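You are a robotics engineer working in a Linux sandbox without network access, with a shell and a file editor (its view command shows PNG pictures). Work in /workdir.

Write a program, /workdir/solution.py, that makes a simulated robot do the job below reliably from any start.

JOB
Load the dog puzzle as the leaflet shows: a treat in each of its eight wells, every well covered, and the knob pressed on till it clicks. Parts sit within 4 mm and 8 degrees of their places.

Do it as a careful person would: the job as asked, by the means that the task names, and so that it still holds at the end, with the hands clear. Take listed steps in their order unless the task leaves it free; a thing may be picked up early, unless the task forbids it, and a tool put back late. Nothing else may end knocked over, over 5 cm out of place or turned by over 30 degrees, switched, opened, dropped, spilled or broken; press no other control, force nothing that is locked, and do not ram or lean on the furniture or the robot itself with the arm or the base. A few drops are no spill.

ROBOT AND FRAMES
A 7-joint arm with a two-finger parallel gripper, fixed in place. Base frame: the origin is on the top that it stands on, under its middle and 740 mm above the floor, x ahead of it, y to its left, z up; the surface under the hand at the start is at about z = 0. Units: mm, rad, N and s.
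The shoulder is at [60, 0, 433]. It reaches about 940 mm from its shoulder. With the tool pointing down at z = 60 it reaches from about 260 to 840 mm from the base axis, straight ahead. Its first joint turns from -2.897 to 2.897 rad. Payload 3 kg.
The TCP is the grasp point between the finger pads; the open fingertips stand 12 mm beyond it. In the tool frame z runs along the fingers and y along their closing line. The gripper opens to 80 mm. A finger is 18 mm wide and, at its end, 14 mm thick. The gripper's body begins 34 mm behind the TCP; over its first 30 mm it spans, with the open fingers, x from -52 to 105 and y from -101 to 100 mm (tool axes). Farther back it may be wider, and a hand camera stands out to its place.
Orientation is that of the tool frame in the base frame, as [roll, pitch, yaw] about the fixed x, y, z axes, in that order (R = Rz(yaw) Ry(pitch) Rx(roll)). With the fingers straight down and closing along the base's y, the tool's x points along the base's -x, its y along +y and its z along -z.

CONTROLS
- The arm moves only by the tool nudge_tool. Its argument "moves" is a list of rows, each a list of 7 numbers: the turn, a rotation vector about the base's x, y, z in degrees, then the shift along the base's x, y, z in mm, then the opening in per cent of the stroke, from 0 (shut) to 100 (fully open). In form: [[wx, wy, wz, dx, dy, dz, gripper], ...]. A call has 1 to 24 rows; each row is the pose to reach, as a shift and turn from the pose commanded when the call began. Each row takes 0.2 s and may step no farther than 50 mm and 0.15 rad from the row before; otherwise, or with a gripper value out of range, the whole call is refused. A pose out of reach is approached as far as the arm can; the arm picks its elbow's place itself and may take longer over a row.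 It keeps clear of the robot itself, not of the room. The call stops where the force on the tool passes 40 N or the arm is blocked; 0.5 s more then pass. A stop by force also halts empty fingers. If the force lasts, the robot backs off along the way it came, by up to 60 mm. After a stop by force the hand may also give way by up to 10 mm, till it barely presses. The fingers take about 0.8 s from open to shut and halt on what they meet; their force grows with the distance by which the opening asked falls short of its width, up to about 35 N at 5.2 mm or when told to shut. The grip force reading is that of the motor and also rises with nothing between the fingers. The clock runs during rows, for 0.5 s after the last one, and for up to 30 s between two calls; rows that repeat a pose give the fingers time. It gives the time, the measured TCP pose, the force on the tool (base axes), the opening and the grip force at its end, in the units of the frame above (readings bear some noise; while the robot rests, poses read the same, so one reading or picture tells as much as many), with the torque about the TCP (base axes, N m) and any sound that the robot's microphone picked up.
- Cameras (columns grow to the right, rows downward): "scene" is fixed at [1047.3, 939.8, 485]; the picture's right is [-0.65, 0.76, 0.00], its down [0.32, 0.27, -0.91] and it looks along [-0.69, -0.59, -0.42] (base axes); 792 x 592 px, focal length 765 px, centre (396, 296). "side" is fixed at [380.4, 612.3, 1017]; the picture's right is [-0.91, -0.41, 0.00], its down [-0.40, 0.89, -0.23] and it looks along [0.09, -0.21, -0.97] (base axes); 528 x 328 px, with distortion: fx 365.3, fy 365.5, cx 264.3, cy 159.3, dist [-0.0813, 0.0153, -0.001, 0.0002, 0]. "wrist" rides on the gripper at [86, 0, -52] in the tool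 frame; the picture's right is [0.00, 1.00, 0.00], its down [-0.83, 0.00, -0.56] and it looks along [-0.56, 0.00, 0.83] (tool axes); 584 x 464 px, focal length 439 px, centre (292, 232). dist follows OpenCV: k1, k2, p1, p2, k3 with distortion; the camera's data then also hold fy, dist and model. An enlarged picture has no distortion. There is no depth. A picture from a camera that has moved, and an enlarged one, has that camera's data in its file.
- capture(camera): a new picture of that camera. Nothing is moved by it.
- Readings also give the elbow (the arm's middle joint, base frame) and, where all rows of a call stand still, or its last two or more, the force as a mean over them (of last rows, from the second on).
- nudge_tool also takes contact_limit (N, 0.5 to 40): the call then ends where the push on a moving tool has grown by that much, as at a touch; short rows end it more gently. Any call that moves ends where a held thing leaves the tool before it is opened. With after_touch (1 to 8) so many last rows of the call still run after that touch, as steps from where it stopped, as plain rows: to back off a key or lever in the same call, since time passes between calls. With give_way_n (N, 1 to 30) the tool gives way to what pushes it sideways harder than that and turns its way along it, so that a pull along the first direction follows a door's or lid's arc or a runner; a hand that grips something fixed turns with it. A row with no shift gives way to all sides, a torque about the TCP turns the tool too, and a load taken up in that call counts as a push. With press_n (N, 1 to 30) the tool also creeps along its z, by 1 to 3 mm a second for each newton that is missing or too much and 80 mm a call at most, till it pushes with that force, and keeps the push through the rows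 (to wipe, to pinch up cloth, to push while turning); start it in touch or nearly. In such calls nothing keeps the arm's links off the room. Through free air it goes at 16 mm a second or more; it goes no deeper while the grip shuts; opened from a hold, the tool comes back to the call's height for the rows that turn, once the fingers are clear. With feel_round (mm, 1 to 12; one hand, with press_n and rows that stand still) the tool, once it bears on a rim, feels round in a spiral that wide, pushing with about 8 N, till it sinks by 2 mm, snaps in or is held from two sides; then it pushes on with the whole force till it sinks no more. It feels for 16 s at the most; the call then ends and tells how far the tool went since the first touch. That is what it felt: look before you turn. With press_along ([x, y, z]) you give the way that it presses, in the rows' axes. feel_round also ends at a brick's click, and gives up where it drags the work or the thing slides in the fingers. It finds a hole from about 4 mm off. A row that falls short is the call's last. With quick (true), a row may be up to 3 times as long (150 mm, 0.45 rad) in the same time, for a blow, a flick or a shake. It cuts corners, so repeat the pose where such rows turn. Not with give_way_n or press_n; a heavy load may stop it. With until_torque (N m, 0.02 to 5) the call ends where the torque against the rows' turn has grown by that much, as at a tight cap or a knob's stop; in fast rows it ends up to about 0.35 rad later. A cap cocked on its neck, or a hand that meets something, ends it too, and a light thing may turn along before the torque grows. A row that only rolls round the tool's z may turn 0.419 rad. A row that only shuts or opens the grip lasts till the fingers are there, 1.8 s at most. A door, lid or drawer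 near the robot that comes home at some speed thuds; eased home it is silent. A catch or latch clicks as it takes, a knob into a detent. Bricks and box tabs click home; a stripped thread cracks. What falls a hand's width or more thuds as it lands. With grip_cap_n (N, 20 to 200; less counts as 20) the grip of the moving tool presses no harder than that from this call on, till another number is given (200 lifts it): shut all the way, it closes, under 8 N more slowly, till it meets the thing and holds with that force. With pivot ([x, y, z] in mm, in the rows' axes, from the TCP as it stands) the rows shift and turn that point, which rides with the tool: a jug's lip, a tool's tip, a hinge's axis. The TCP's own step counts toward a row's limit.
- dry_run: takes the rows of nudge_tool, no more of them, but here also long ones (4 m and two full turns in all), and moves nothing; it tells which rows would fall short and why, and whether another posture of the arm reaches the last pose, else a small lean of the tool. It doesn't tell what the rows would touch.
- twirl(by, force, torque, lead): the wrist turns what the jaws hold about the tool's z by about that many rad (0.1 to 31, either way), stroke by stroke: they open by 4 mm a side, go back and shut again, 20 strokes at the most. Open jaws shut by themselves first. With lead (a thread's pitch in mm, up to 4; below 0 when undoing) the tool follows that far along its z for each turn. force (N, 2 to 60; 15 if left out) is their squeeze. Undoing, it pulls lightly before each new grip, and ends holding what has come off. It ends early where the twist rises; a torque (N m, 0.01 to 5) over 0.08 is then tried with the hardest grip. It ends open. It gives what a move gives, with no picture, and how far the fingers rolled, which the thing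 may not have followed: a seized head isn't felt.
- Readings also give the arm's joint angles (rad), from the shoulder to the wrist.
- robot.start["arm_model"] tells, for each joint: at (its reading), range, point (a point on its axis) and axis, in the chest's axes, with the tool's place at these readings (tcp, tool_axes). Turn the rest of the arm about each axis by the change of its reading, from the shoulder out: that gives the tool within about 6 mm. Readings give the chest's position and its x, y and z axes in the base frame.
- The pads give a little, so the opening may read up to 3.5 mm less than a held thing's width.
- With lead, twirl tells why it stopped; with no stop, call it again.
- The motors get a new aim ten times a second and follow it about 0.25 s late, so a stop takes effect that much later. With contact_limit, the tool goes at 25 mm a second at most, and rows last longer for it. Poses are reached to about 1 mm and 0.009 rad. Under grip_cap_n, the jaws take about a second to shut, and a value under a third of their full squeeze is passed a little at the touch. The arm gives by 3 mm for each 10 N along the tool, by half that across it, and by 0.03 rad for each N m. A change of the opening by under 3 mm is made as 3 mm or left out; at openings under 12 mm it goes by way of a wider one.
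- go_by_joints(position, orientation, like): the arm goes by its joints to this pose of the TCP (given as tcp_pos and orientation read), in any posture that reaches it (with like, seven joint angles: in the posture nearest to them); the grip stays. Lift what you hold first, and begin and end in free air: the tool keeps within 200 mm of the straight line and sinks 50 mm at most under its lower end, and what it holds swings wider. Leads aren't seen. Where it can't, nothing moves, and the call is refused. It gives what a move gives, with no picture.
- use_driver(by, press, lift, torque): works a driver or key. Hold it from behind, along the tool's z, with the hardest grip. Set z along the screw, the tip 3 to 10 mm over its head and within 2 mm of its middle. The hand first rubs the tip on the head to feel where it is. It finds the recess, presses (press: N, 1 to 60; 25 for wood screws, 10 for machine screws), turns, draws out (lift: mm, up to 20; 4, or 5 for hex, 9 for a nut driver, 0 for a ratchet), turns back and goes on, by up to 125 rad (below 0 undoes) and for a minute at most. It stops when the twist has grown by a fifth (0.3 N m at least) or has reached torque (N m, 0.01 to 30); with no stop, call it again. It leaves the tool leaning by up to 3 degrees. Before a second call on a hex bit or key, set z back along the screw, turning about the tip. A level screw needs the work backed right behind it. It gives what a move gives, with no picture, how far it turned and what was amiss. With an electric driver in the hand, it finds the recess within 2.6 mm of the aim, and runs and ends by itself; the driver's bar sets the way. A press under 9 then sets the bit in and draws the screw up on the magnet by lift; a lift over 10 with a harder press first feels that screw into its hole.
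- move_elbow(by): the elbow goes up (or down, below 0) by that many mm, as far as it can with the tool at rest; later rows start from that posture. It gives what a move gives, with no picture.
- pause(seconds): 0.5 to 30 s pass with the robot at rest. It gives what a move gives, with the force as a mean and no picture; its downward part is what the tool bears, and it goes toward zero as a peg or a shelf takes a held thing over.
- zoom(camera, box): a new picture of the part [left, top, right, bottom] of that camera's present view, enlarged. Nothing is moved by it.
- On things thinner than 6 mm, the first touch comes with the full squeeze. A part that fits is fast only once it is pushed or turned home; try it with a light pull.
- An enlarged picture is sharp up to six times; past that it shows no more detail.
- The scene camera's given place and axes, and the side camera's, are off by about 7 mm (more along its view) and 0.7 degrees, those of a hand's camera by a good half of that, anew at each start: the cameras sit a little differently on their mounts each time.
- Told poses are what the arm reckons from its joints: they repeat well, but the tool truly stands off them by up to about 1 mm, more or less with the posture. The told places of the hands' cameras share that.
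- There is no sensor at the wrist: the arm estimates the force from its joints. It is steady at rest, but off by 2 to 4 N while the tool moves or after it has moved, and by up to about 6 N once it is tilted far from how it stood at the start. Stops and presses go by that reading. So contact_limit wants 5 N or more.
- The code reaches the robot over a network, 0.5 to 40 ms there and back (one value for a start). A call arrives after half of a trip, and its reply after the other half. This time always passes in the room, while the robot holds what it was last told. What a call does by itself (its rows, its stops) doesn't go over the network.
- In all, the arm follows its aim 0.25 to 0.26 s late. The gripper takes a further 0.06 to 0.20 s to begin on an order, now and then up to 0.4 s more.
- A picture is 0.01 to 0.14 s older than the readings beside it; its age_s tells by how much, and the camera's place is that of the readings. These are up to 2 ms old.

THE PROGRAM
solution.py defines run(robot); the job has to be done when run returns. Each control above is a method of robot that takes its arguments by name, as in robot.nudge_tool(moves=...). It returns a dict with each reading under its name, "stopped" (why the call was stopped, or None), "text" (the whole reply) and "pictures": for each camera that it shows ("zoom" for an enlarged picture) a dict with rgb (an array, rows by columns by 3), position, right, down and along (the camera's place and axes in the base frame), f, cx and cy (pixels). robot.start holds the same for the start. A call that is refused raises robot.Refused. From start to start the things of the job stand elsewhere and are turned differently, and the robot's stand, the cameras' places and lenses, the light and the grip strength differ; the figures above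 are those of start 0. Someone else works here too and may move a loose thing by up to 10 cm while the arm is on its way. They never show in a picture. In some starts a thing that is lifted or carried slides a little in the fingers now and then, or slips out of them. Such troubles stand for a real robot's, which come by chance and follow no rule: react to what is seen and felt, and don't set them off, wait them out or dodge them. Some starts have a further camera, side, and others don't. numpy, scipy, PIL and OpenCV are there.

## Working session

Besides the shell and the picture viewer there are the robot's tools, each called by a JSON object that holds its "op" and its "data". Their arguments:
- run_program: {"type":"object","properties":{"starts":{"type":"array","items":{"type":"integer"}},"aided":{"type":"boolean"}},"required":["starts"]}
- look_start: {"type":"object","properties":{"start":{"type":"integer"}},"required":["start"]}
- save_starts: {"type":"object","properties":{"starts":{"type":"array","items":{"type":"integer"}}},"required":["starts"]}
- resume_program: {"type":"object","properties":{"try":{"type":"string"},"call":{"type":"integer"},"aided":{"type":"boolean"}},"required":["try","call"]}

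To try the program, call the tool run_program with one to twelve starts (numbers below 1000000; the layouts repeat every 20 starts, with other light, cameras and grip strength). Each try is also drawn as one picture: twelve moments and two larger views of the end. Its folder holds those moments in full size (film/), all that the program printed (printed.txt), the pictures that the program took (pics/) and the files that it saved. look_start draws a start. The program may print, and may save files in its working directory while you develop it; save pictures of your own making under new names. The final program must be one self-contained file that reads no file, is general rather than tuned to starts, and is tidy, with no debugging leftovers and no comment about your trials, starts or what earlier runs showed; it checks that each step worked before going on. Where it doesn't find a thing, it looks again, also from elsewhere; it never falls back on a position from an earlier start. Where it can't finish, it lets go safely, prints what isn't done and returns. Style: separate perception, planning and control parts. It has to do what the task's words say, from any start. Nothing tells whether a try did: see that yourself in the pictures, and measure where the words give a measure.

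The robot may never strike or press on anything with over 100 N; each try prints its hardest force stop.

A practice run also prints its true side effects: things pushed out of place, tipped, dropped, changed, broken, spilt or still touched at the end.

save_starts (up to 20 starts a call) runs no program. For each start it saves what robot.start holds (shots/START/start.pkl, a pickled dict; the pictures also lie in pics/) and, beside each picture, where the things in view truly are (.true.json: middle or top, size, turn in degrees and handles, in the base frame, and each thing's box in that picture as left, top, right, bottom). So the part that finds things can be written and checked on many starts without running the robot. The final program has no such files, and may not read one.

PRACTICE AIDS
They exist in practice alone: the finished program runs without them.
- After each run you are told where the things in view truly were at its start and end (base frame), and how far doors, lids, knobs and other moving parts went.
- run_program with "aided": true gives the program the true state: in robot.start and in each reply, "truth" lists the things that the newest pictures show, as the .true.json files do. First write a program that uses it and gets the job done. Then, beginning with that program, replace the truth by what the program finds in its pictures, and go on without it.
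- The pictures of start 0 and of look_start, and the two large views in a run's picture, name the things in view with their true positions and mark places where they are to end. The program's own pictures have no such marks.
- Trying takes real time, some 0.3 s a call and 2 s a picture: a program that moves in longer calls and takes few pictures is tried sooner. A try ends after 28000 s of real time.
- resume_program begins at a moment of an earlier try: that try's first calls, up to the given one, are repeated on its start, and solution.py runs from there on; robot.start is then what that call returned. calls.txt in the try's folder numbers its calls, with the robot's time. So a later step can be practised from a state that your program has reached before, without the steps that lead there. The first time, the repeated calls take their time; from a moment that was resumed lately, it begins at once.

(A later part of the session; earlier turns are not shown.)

View /workdir/dev/bone81.png

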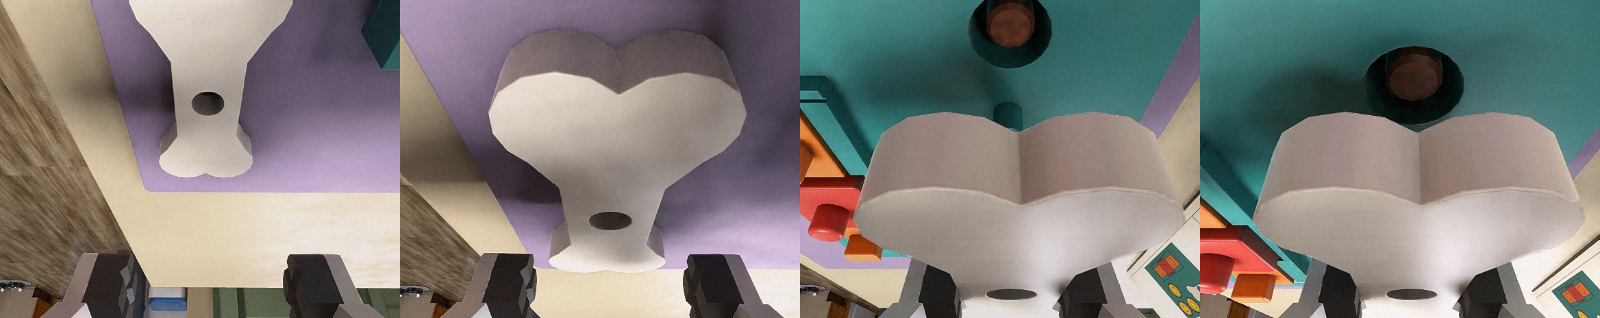

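{"op": "run_program", "data": {"starts": [90,91,92,93,94,95,96,98,99]}}

```text
start 90: the program ran to its end; ended at 593 s after 507 calls; force stops 0; side effects: none; picture: runs/037_start90/film.png
truly, at the start (base frame, mm): dog puzzle base middle [460.0, 305.0, 34.0], turned -180.0 degrees; meaty dog treat middle [690.0, 303.0, 16.0], turned -9.0 degrees; meaty dog treat middle [724.0, 216.0, 16.0], turned -16.0 degrees; meaty dog treat middle [792.0, 388.0, 8.0], turned 5.0 degrees; meaty dog treat middle [714.0, 160.0, 8.0], turned 165.0 degrees; meaty dog treat middle [782.0, 161.0, 8.0], turned -21.0 degrees; meaty dog treat middle [650.0, 320.0, 16.0], turned 157.0 degrees; meaty dog treat middle [643.0, 266.0, 16.0], turned -107.0 degrees; meaty dog treat middle [627.0, 189.0, 16.0], turned -75.0 degrees; sliding cover middle [609.0, 453.0, 22.0], turned 110.0 degrees; sliding cover middle [559.0, 164.0, 20.0], turned 178.0 degrees; stop block middle [500.0, 462.0, 24.0], turned -180.0 degrees; hiding cup middle [232.0, 226.0, 30.0], turned 69.0 degrees; hiding cup middle [250.0, 300.0, 30.0], turned -180.0 degrees; hiding cup middle [283.0, 397.0, 30.0], turned 8.0 degrees; swivel bone middle [233.0, 476.0, 15.0], turned 2.0 degrees
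truly, at the end (base frame, mm): dog puzzle base middle [460.0, 305.0, 34.0], turned -180.0 degrees; meaty dog treat middle [487.0, 266.0, 22.0], turned -9.0 degrees; meaty dog treat middle [561.0, 266.0, 22.0], turned -7.0 degrees; meaty dog treat middle [392.0, 297.0, 22.0], turned -131.0 degrees; meaty dog treat middle [364.0, 239.0, 22.0], turned -167.0 degrees; meaty dog treat middle [460.0, 365.0, 22.0], turned 10.0 degrees; meaty dog treat middle [424.0, 239.0, 22.0], turned 168.0 degrees; meaty dog treat middle [408.0, 365.0, 22.0], turned -80.0 degrees; meaty dog treat middle [513.0, 364.0, 22.0], turned -50.0 degrees; sliding cover middle [513.0, 365.0, 48.0], turned -180.0 degrees; sliding cover middle [407.0, 366.0, 48.0], turned -180.0 degrees; stop block middle [461.0, 365.0, 50.0], turned -180.0 degrees; hiding cup middle [394.0, 298.0, 56.0], turned 71.0 degrees; hiding cup middle [363.0, 239.0, 56.0], turned 165.0 degrees; hiding cup middle [424.0, 240.0, 56.0], turned -24.0 degrees; swivel bone middle [524.0, 266.0, 41.0], turned 0.0 degrees
Looking again: the cup has moved.
The puzzle is loaded.

start 91: the program ran to its end; ended at 595 s after 497 calls; force stops 0; side effects: none; picture: runs/037_start91/film.png
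truly, at the start (base frame, mm): dog puzzle base middle [410.0, 255.0, 34.0], turned -180.0 degrees; meaty dog treat middle [674.0, 255.0, 16.0], turned -25.0 degrees; meaty dog treat middle [657.0, 87.0, 8.0], turned 73.0 degrees; meaty dog treat middle [457.0, 94.0, 8.0], turned 82.0 degrees; meaty dog treat middle [491.0, 84.0, 8.0], turned -103.0 degrees; meaty dog treat middle [611.0, 104.0, 9.0], turned -180.0 degrees; meaty dog treat middle [727.0, 177.0, 8.0], turned 64.0 degrees; meaty dog treat middle [776.0, 179.0, 8.0], turned -174.0 degrees; meaty dog treat middle [655.0, 124.0, 16.0], turned 5.0 degrees; sliding cover middle [698.0, 333.0, 18.0], turned 54.0 degrees; sliding cover middle [540.0, 408.0, 22.0], turned -180.0 degrees; stop block middle [424.0, 469.0, 22.0], turned 39.0 degrees; hiding cup middle [175.0, 146.0, 30.0], turned 166.0 degrees; hiding cup middle [229.0, 226.0, 30.0], turned -30.0 degrees; hiding cup middle [205.0, 322.0, 30.0], turned -44.0 degrees; swivel bone middle [205.0, 413.0, 15.0], turned 9.0 degrees
truly, at the end (base frame, mm): dog puzzle base middle [410.0, 255.0, 34.0], turned -180.0 degrees; meaty dog treat middle [411.0, 314.0, 22.0], turned -1.0 degrees; meaty dog treat middle [462.0, 315.0, 22.0], turned 105.0 degrees; meaty dog treat middle [374.0, 189.0, 22.0], turned 125.0 degrees; meaty dog treat middle [358.0, 315.0, 22.0], turned -64.0 degrees; meaty dog treat middle [344.0, 247.0, 22.0], turned 69.0 degrees; meaty dog treat middle [511.0, 215.0, 22.0], turned 67.0 degrees; meaty dog treat middle [313.0, 189.0, 22.0], turned -146.0 degrees; meaty dog treat middle [437.0, 215.0, 22.0], turned 6.0 degrees; sliding cover middle [357.0, 315.0, 48.0], turned -180.0 degrees; sliding cover middle [463.0, 316.0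, 48.0], turned 180.0 degrees; stop block middle [409.0, 316.0, 50.0], turned 0.0 degrees; hiding cup middle [343.0, 248.0, 56.0], turned -177.0 degrees; hiding cup middle [375.0, 190.0, 56.0], turned -58.0 degrees; hiding cup middle [313.0, 189.0, 56.0], turned -72.0 degrees; swivel bone middle [474.0, 215.0, 41.0], turned 0.0 degrees
The puzzle is loaded.

start 92: the program ran to its end; ended at 640 s after 534 calls; force stops 0; side effects: none; picture: runs/037_start92/film.png
truly, at the start (base frame, mm): dog puzzle base middle [460.0, 305.0, 34.0], turned 180.0 degrees; meaty dog treat middle [663.0, 157.0, 8.0], turned -1.0 degrees; meaty dog treat middle [701.0, 329.0, 16.0], turned -16.0 degrees; meaty dog treat middle [769.0, 440.0, 8.0], turned -164.0 degrees; meaty dog treat middle [769.0, 341.0, 8.0], turned -111.0 degrees; meaty dog treat middle [577.0, 136.0, 8.0], turned 68.0 degrees; meaty dog treat middle [744.0, 219.0, 8.0], turned 89.0 degrees; meaty dog treat middle [790.0, 204.0, 8.0], turned -145.0 degrees; meaty dog treat middle [627.0, 269.0, 16.0], turned -20.0 degrees; sliding cover middle [684.0, 416.0, 22.0], turned 160.0 degrees; sliding cover middle [590.0, 458.0, 22.0], turned 180.0 degrees; stop block middle [485.0, 521.0, 22.0], turned -95.0 degrees; hiding cup middle [264.0, 210.0, 30.0], turned 177.0 degrees; hiding cup middle [250.0, 300.0, 30.0], turned 180.0 degrees; hiding cup middle [270.0, 377.0, 30.0], turned -65.0 degrees; swivel bone middle [300.0, 465.0, 15.0], turned 180.0 degrees
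truly, at the end (base frame, mm): dog puzzle base middle [460.0, 305.0, 34.0], turned -180.0 degrees; meaty dog treat middle [394.0, 296.0, 22.0], turned -95.0 degrees; meaty dog treat middle [487.0, 265.0, 22.0], turned -13.0 degrees; meaty dog treat middle [423.0, 238.0, 22.0], turned -143.0 degrees; meaty dog treat middle [407.0, 365.0, 22.0], turned -49.0 degrees; meaty dog treat middle [460.0, 365.0, 22.0], turned 115.0 degrees; meaty dog treat middle [364.0, 239.0, 22.0], turned 3.0 degrees; meaty dog treat middle [561.0, 265.0, 22.0], turned -131.0 degrees; meaty dog treat middle [513.0, 365.0, 22.0], turned 1.0 degrees; sliding cover middle [407.0, 365.0, 48.0], turned -180.0 degrees; sliding cover middle [513.0, 365.0, 48.0], turned -180.0 degrees; stop block middle [460.0, 365.0, 50.0], turned -180.0 degrees; hiding cup middle [425.0, 239.0, 56.0], turned 162.0 degrees; hiding cup middle [364.0, 239.0, 56.0], turned 165.0 degrees; hiding cup middle [394.0, 297.0, 56.0], turned -81.0 degrees; swivel bone middle [525.0, 266.0, 41.0], turned -180.0 degrees
The puzzle is loaded.

start 93: the program ran to its end; ended at 706 s after 570 calls; force stops 0; side effects: none; picture: runs/037_start93/film.png
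truly, at the start (base frame, mm): dog puzzle base middle [410.0, 355.0, 34.0], turned -180.0 degrees; meaty dog treat middle [722.0, 446.0, 8.0], turned 79.0 degrees; meaty dog treat middle [598.0, 267.0, 16.0], turned -52.0 degrees; meaty dog treat middle [515.0, 192.0, 8.0], turned -50.0 degrees; meaty dog treat middle [695.0, 184.0, 8.0], turned 13.0 degrees; meaty dog treat middle [668.0, 363.0, 16.0], turned 109.0 degrees; meaty dog treat middle [652.0, 460.0, 16.0], turned 176.0 degrees; meaty dog treat middle [693.0, 401.0, 8.0], turned -91.0 degrees; meaty dog treat middle [588.0, 228.0, 16.0], turned 13.0 degrees; sliding cover middle [612.0, 539.0, 22.0], turned 6.0 degrees; sliding cover middle [528.0, 521.0, 22.0], turned 166.0 degrees; stop block middle [447.0, 543.0, 24.0], turned 76.0 degrees; hiding cup middle [177.0, 268.0, 30.0], turned 15.0 degrees; hiding cup middle [200.0, 350.0, 30.0], turned -180.0 degrees; hiding cup middle [232.0, 433.0, 30.0], turned 36.0 degrees; swivel bone middle [250.0, 515.0, 15.0], turned -180.0 degrees
truly, at the end (base frame, mm): dog puzzle base middle [410.0, 355.0, 34.0], turned -180.0 degrees; meaty dog treat middle [312.0, 289.0, 22.0], turned 96.0 degrees; meaty dog treat middle [410.0, 415.0, 22.0], turned -31.0 degrees; meaty dog treat middle [374.0, 289.0, 22.0], turned 6.0 degrees; meaty dog treat middle [511.0, 315.0, 22.0], turned 38.0 degrees; meaty dog treat middle [357.0, 415.0, 22.0], turned 131.0 degrees; meaty dog treat middle [437.0, 315.0, 22.0], turned -180.0 degrees; meaty dog treat middle [343.0, 347.0, 22.0], turned -164.0 degrees; meaty dog treat middle [463.0, 416.0, 22.0], turned 33.0 degrees; sliding cover middle [357.0, 416.0, 48.0], turned 0.0 degrees; sliding cover middle [463.0,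 416.0, 48.0], turned -180.0 degrees; stop block middle [410.0, 415.0, 50.0], turned 0.0 degrees; hiding cup middle [374.0, 289.0, 56.0], turned -2.0 degrees; hiding cup middle [344.0, 347.0, 56.0], turned 168.0 degrees; hiding cup middle [313.0, 290.0, 56.0], turned 22.0 degrees; swivel bone middle [474.0, 316.0, 41.0], turned 180.0 degrees
Looking again: the stop block slipped out.
Looking again: the bone slipped out.
The puzzle is loaded.

start 94: the program ran to its end; ended at 723 s after 594 calls; force stops 0; side effects: none; picture: runs/037_start94/film.png
truly, at the start (base frame, mm): dog puzzle base middle [410.0, 355.0, 34.0], turned -180.0 degrees; meaty dog treat middle [657.0, 292.0, 16.0], turned 96.0 degrees; meaty dog treat middle [584.0, 457.0, 16.0], turned 2.0 degrees; meaty dog treat middle [515.0, 228.0, 16.0], turned 51.0 degrees; meaty dog treat middle [695.0, 417.0, 8.0], turned -87.0 degrees; meaty dog treat middle [663.0, 324.0, 16.0], turned -85.0 degrees; meaty dog treat middle [722.0, 495.0, 8.0], turned -60.0 degrees; meaty dog treat middle [650.0, 211.0, 8.0], turned -130.0 degrees; meaty dog treat middle [708.0, 297.0, 8.0], turned -157.0 degrees; sliding cover middle [583.0, 228.0, 22.0], turned -86.0 degrees; sliding cover middle [629.0, 534.0, 22.0], turned 19.0 degrees; stop block middle [456.0, 555.0, 24.0], turned 80.0 degrees; hiding cup middle [200.0, 270.0, 30.0], turned -180.0 degrees; hiding cup middle [200.0, 350.0, 30.0], turned -180.0 degrees; hiding cup middle [200.0, 430.0, 30.0], turned -180.0 degrees; swivel bone middle [250.0, 515.0, 15.0], turned -180.0 degrees
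truly, at the end (base frame, mm): dog puzzle base middle [410.0, 355.0, 34.0], turned -180.0 degrees; meaty dog treat middle [463.0, 415.0, 22.0], turned 112.0 degrees; meaty dog treat middle [436.0, 315.0, 22.0], turned 4.0 degrees; meaty dog treat middle [358.0, 416.0, 22.0], turned 126.0 degrees; meaty dog treat middle [344.0, 347.0, 22.0], turned 71.0 degrees; meaty dog treat middle [409.0, 413.0, 22.0], turned -69.0 degrees; meaty dog treat middle [373.0, 289.0, 22.0], turned -45.0 degrees; meaty dog treat middle [313.0, 290.0, 22.0], turned -164.0 degrees; meaty dog treat middle [511.0, 316.0, 22.0], turned -142.0 degrees; sliding cover middle [357.0, 416.0, 48.0], turned 0.0 degrees; sliding cover middle [463.0, 416.0, 48.0], turned 0.0 degrees; stop block middle [409.0, 415.0, 50.0], turned 0.0 degrees; hiding cup middle [374.0, 289.0, 56.0], turned 164.0 degrees; hiding cup middle [314.0, 289.0, 56.0], turned 165.0 degrees; hiding cup middle [343.0, 347.0, 56.0], turned 163.0 degrees; swivel bone middle [475.0, 316.0, 41.0], turned 179.0 degrees
Looking again: the slider slipped out.
Looking again: the cup slipped out.
The puzzle is loaded.

start 95: the program ran to its end; ended at 590 s after 508 calls; force stops 0; side effects: none; picture: runs/037_start95/film.png
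truly, at the start (base frame, mm): dog puzzle base middle [470.0, -110.0, 34.0], turned 135.0 degrees; meaty dog treat middle [571.0, -293.0, 16.0], turned -156.0 degrees; meaty dog treat middle [642.0, -354.0, 8.0], turned -130.0 degrees; meaty dog treat middle [619.0, -253.0, 16.0], turned 57.0 degrees; meaty dog treat middle [597.0, -383.0, 8.0], turned 47.0 degrees; meaty dog treat middle [805.0, -204.0, 8.0], turned -73.0 degrees; meaty dog treat middle [421.0, -237.0, 16.0], turned -20.0 degrees; meaty dog treat middle [671.0, -264.0, 16.0], turned 140.0 degrees; meaty dog treat middle [555.0, -260.0, 16.0], turned -17.0 degrees; sliding cover middle [701.0, -150.0, 22.0], turned -176.0 degrees; sliding cover middle [687.0, -318.0, 14.0], turned -44.0 degrees; stop block middle [645.0, -17.0, 24.0], turned 178.0 degrees; hiding cup middle [262.0, -21.0, 30.0], turned 135.0 degrees; hiding cup middle [318.0, 35.0, 30.0], turned 135.0 degrees; hiding cup middle [375.0, 73.0, 30.0], turned -51.0 degrees; swivel bone middle [470.0, 117.0, 15.0], turned 135.0 degrees
truly, at the end (base frame, mm): dog puzzle base middle [470.0, -110.0, 34.0], turned 135.0 degrees; meaty dog treat middle [475.0, -30.0, 22.0], turned -124.0 degrees; meaty dog treat middle [513.0, -209.0, 22.0], turned -119.0 degrees; meaty dog treat middle [356.0, -88.0, 22.0], turned 68.0 degrees; meaty dog treat middle [418.0, -69.0, 22.0], turned 50.0 degrees; meaty dog treat middle [551.0, -105.0, 22.0], turned -69.0 degrees; meaty dog treat middle [461.0, -157.0, 22.0], turned 25.0 degrees; meaty dog treat middle [513.0, -68.0, 22.0], turned 154.0 degrees; meaty dog treat middle [399.0, -131.0, 22.0], turned -7.0 degrees; sliding cover middle [549.0, -104.0, 48.0], turned 135.0 degrees; sliding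 cover middle [476.0, -30.0, 48.0], turned -45.0 degrees; stop block middle [512.0, -67.0, 50.0], turned 135.0 degrees; hiding cup middle [418.0, -68.0, 56.0], turned 120.0 degrees; hiding cup middle [398.0, -131.0, 56.0], turned 109.0 degrees; hiding cup middle [355.0, -88.0, 56.0], turned -79.0 degrees; swivel bone middle [488.0, -184.0, 41.0], turned 135.0 degrees
The puzzle is loaded.

start 96: the program ran to its end; ended at 593 s after 511 calls; force stops 0; side effects: none; picture: runs/037_start96/film.png
truly, at the start (base frame, mm): dog puzzle base middle [460.0, 305.0, 34.0], turned -180.0 degrees; meaty dog treat middle [635.0, 135.0, 8.0], turned -157.0 degrees; meaty dog treat middle [696.0, 248.0, 16.0], turned -80.0 degrees; meaty dog treat middle [758.0, 435.0, 8.0], turned 171.0 degrees; meaty dog treat middle [642.0, 266.0, 16.0], turned 112.0 degrees; meaty dog treat middle [770.0, 299.0, 8.0], turned -168.0 degrees; meaty dog treat middle [585.0, 137.0, 8.0], turned 125.0 degrees; meaty dog treat middle [616.0, 187.0, 16.0], turned 38.0 degrees; meaty dog treat middle [674.0, 337.0, 16.0], turned -46.0 degrees; sliding cover middle [723.0, 383.0, 22.0], turned -89.0 degrees; sliding cover middle [634.0, 390.0, 22.0], turned 81.0 degrees; stop block middle [500.0, 462.0, 24.0], turned -180.0 degrees; hiding cup middle [250.0, 220.0, 30.0], turned -180.0 degrees; hiding cup middle [283.0, 302.0, 30.0], turned 152.0 degrees; hiding cup middle [250.0, 380.0, 30.0], turned -180.0 degrees; swivel bone middle [324.0, 488.0, 15.0], turned -118.0 degrees
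truly, at the end (base frame, mm): dog puzzle base middle [460.0, 305.0, 34.0], turned 180.0 degrees; meaty dog treat middle [424.0, 240.0, 22.0], turned -114.0 degrees; meaty dog treat middle [488.0, 265.0, 22.0], turned -71.0 degrees; meaty dog treat middle [394.0, 298.0, 22.0], turned 163.0 degrees; meaty dog treat middle [459.0, 366.0, 22.0], turned 135.0 degrees; meaty dog treat middle [363.0, 239.0, 22.0], turned -169.0 degrees; meaty dog treat middle [407.0, 365.0, 22.0], turned -178.0 degrees; meaty dog treat middle [561.0, 265.0, 22.0], turned 50.0 degrees; meaty dog treat middle [513.0, 365.0, 22.0], turned -36.0 degrees; sliding cover middle [407.0, 366.0, 48.0], turned 0.0 degrees; sliding cover middle [513.0, 365.0, 48.0], turned 1.0 degrees; stop block middle [460.0, 365.0, 50.0], turned -180.0 degrees; hiding cup middle [424.0, 240.0, 56.0], turned 167.0 degrees; hiding cup middle [393.0, 298.0, 56.0], turned 140.0 degrees; hiding cup middle [363.0, 240.0, 56.0], turned 151.0 degrees; swivel bone middle [525.0, 266.0, 41.0], turned 180.0 degrees
Looking again: the slider has moved.
The puzzle is loaded.

start 98: the program ran to its end; ended at 665 s after 586 calls; force stops 0; side effects: none; picture: runs/037_start98/film.png
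truly, at the start (base frame, mm): dog puzzle base middle [460.0, 305.0, 34.0], turned -180.0 degrees; meaty dog treat middle [551.0, 154.0, 8.0], turned 0.0 degrees; meaty dog treat middle [763.0, 343.0, 8.0], turned -8.0 degrees; meaty dog treat middle [697.0, 172.0, 16.0], turned 27.0 degrees; meaty dog treat middle [790.0, 383.0, 8.0], turned 84.0 degrees; meaty dog treat middle [758.0, 188.0, 8.0], turned 49.0 degrees; meaty dog treat middle [693.0, 282.0, 16.0], turned -59.0 degrees; meaty dog treat middle [643.0, 263.0, 16.0], turned -67.0 degrees; meaty dog treat middle [740.0, 404.0, 8.0], turned 92.0 degrees; sliding cover middle [708.0, 461.0, 22.0], turned 127.0 degrees; sliding cover middle [590.0, 458.0, 22.0], turned -180.0 degrees; stop block middle [500.0, 462.0, 24.0], turned -180.0 degrees; hiding cup middle [272.0, 215.0, 30.0], turned 174.0 degrees; hiding cup middle [285.0, 310.0, 30.0], turned 9.0 degrees; hiding cup middle [260.0, 387.0, 30.0], turned 67.0 degrees; swivel bone middle [312.0, 482.0, 15.0], turned -17.0 degrees
truly, at the end (base frame, mm): dog puzzle base middle [460.0, 305.0, 34.0], turned -180.0 degrees; meaty dog treat middle [394.0, 297.0, 22.0], turned -79.0 degrees; meaty dog treat middle [487.0, 265.0, 22.0], turned 4.0 degrees; meaty dog treat middle [561.0, 265.0, 22.0], turned 40.0 degrees; meaty dog treat middle [423.0, 239.0, 22.0], turned 79.0 degrees; meaty dog treat middle [512.0, 365.0, 22.0], turned 75.0 degrees; meaty dog treat middle [459.0, 365.0, 22.0], turned -43.0 degrees; meaty dog treat middle [407.0, 366.0, 22.0], turned -47.0 degrees; meaty dog treat middle [363.0, 239.0, 22.0], turned 173.0 degrees; sliding cover middle [408.0, 365.0, 48.0], turned 179.0 degrees; sliding cover middle [513.0, 366.0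, 48.0], turned -180.0 degrees; stop block middle [460.0, 364.0, 50.0], turned -180.0 degrees; hiding cup middle [425.0, 240.0, 56.0], turned 160.0 degrees; hiding cup middle [394.0, 298.0, 56.0], turned -4.0 degrees; hiding cup middle [363.0, 239.0, 56.0], turned 37.0 degrees; swivel bone middle [524.0, 266.0, 41.0], turned 0.0 degrees
The puzzle is loaded.

start 99: the program ran to its end; ended at 555 s after 480 calls; force stops 0; side effects: none; picture: runs/037_start99/film.png
truly, at the start (base frame, mm): dog puzzle base middle [460.0, 305.0, 34.0], turned -180.0 degrees; meaty dog treat middle [602.0, 144.0, 8.0], turned 15.0 degrees; meaty dog treat middle [714.0, 370.0, 16.0], turned 116.0 degrees; meaty dog treat middle [774.0, 374.0, 8.0], turned -52.0 degrees; meaty dog treat middle [639.0, 453.0, 16.0], turned -21.0 degrees; meaty dog treat middle [758.0, 270.0, 8.0], turned -40.0 degrees; meaty dog treat middle [665.0, 176.0, 16.0], turned -28.0 degrees; meaty dog treat middle [806.0, 160.0, 8.0], turned -10.0 degrees; meaty dog treat middle [543.0, 137.0, 8.0], turned 160.0 degrees; sliding cover middle [740.0, 433.0, 18.0], turned -92.0 degrees; sliding cover middle [634.0, 377.0, 22.0], turned -6.0 degrees; stop block middle [553.0, 504.0, 24.0], turned -86.0 degrees; hiding cup middle [235.0, 194.0, 30.0], turned 17.0 degrees; hiding cup middle [269.0, 289.0, 30.0], turned -20.0 degrees; hiding cup middle [283.0, 373.0, 30.0], turned -177.0 degrees; swivel bone middle [235.0, 477.0, 15.0], turned 55.0 degrees
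truly, at the end (base frame, mm): dog puzzle base middle [460.0, 305.0, 34.0], turned -180.0 degrees; meaty dog treat middle [459.0, 366.0, 22.0], turned 75.0 degrees; meaty dog treat middle [407.0, 365.0, 22.0], turned 129.0 degrees; meaty dog treat middle [393.0, 296.0, 22.0], turned -173.0 degrees; meaty dog treat middle [487.0, 264.0, 22.0], turned -29.0 degrees; meaty dog treat middle [513.0, 364.0, 22.0], turned -20.0 degrees; meaty dog treat middle [363.0, 239.0, 22.0], turned 2.0 degrees; meaty dog treat middle [424.0, 239.0, 22.0], turned 3.0 degrees; meaty dog treat middle [560.0, 265.0, 22.0], turned 176.0 degrees; sliding cover middle [407.0, 365.0, 48.0], turned 179.0 degrees; sliding cover middle [512.0, 365.0, 48.0], turned 0.0 degrees; stop block middle [460.0, 365.0, 50.0], turned 0.0 degrees; hiding cup middle [425.0, 239.0, 56.0], turned 4.0 degrees; hiding cup middle [392.0, 298.0, 56.0], turned -35.0 degrees; hiding cup middle [362.0, 239.0, 56.0], turned 167.0 degrees; swivel bone middle [524.0, 265.0, 41.0], turned 0.0 degrees
The puzzle is loaded.
```

```bash
cd /workdir; md5sum solution.py runs/037_start99/solution.py runs/036_start80/solution.py; grep -H "" runs/03[67]_*/printed.txt | grep -v "is loaded" | cut -c1-110; grep -l "is loaded" runs/03[67]_*/printed.txt | wc -l; python3 - <<'EOF'
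import glob,cv2,numpy as np
tiles=[]
for d in sorted(glob.glob('/workdir/runs/037_*')):
    f=sorted(glob.glob(d+'/pics/*wrist*.png'))[-1]
    im=cv2.resize(cv2.imread(f)[30:414,82:502],(350,320)); cv2.putText(im,d[-2:],(5,25),0,.8,(0,0,255),2); tiles.append(im)
cv2.imwrite('/workdir/dev/ends037.png',np.vstack([np.hstack(tiles[i:i+3]) for i in (0,3,6)]))
EOF
```

```text
68f5af5b2f7c08e875be7cd782ead317  solution.py
68f5af5b2f7c08e875be7cd782ead317  runs/037_start99/solution.py
68f5af5b2f7c08e875be7cd782ead317  runs/036_start80/solution.py
runs/036_start83/printed.txt:Looking again: the bone slipped out.
runs/036_start86/printed.txt:Looking again: the bone slipped out.
runs/037_start90/printed.txt:Looking again: the cup has moved.
runs/037_start93/printed.txt:Looking again: the stop block slipped out.
runs/037_start93/printed.txt:Looking again: the bone slipped out.
runs/037_start94/printed.txt:Looking again: the slider slipped out.
runs/037_start94/printed.txt:Looking again: the cup slipped out.
runs/037_start96/printed.txt:Looking again: the slider has moved.
20
```

View /workdir/dev/ends037.png

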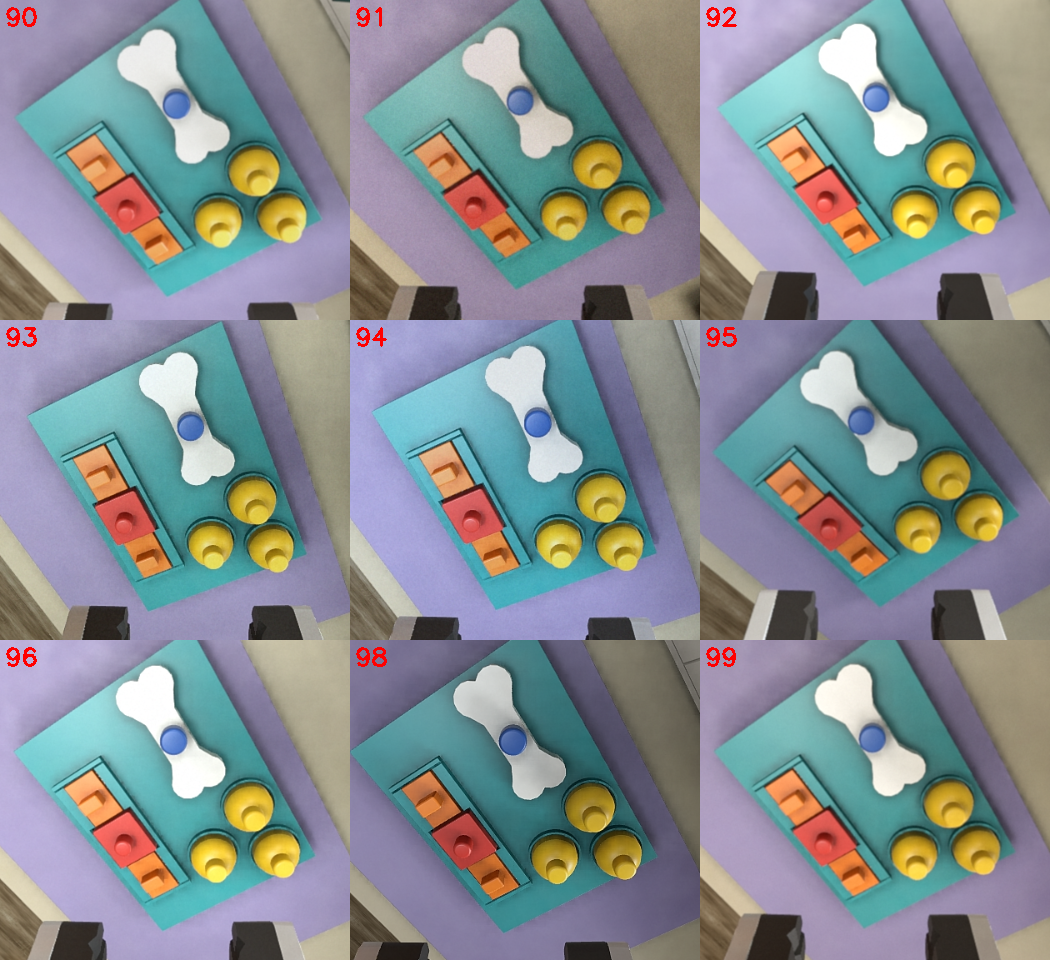

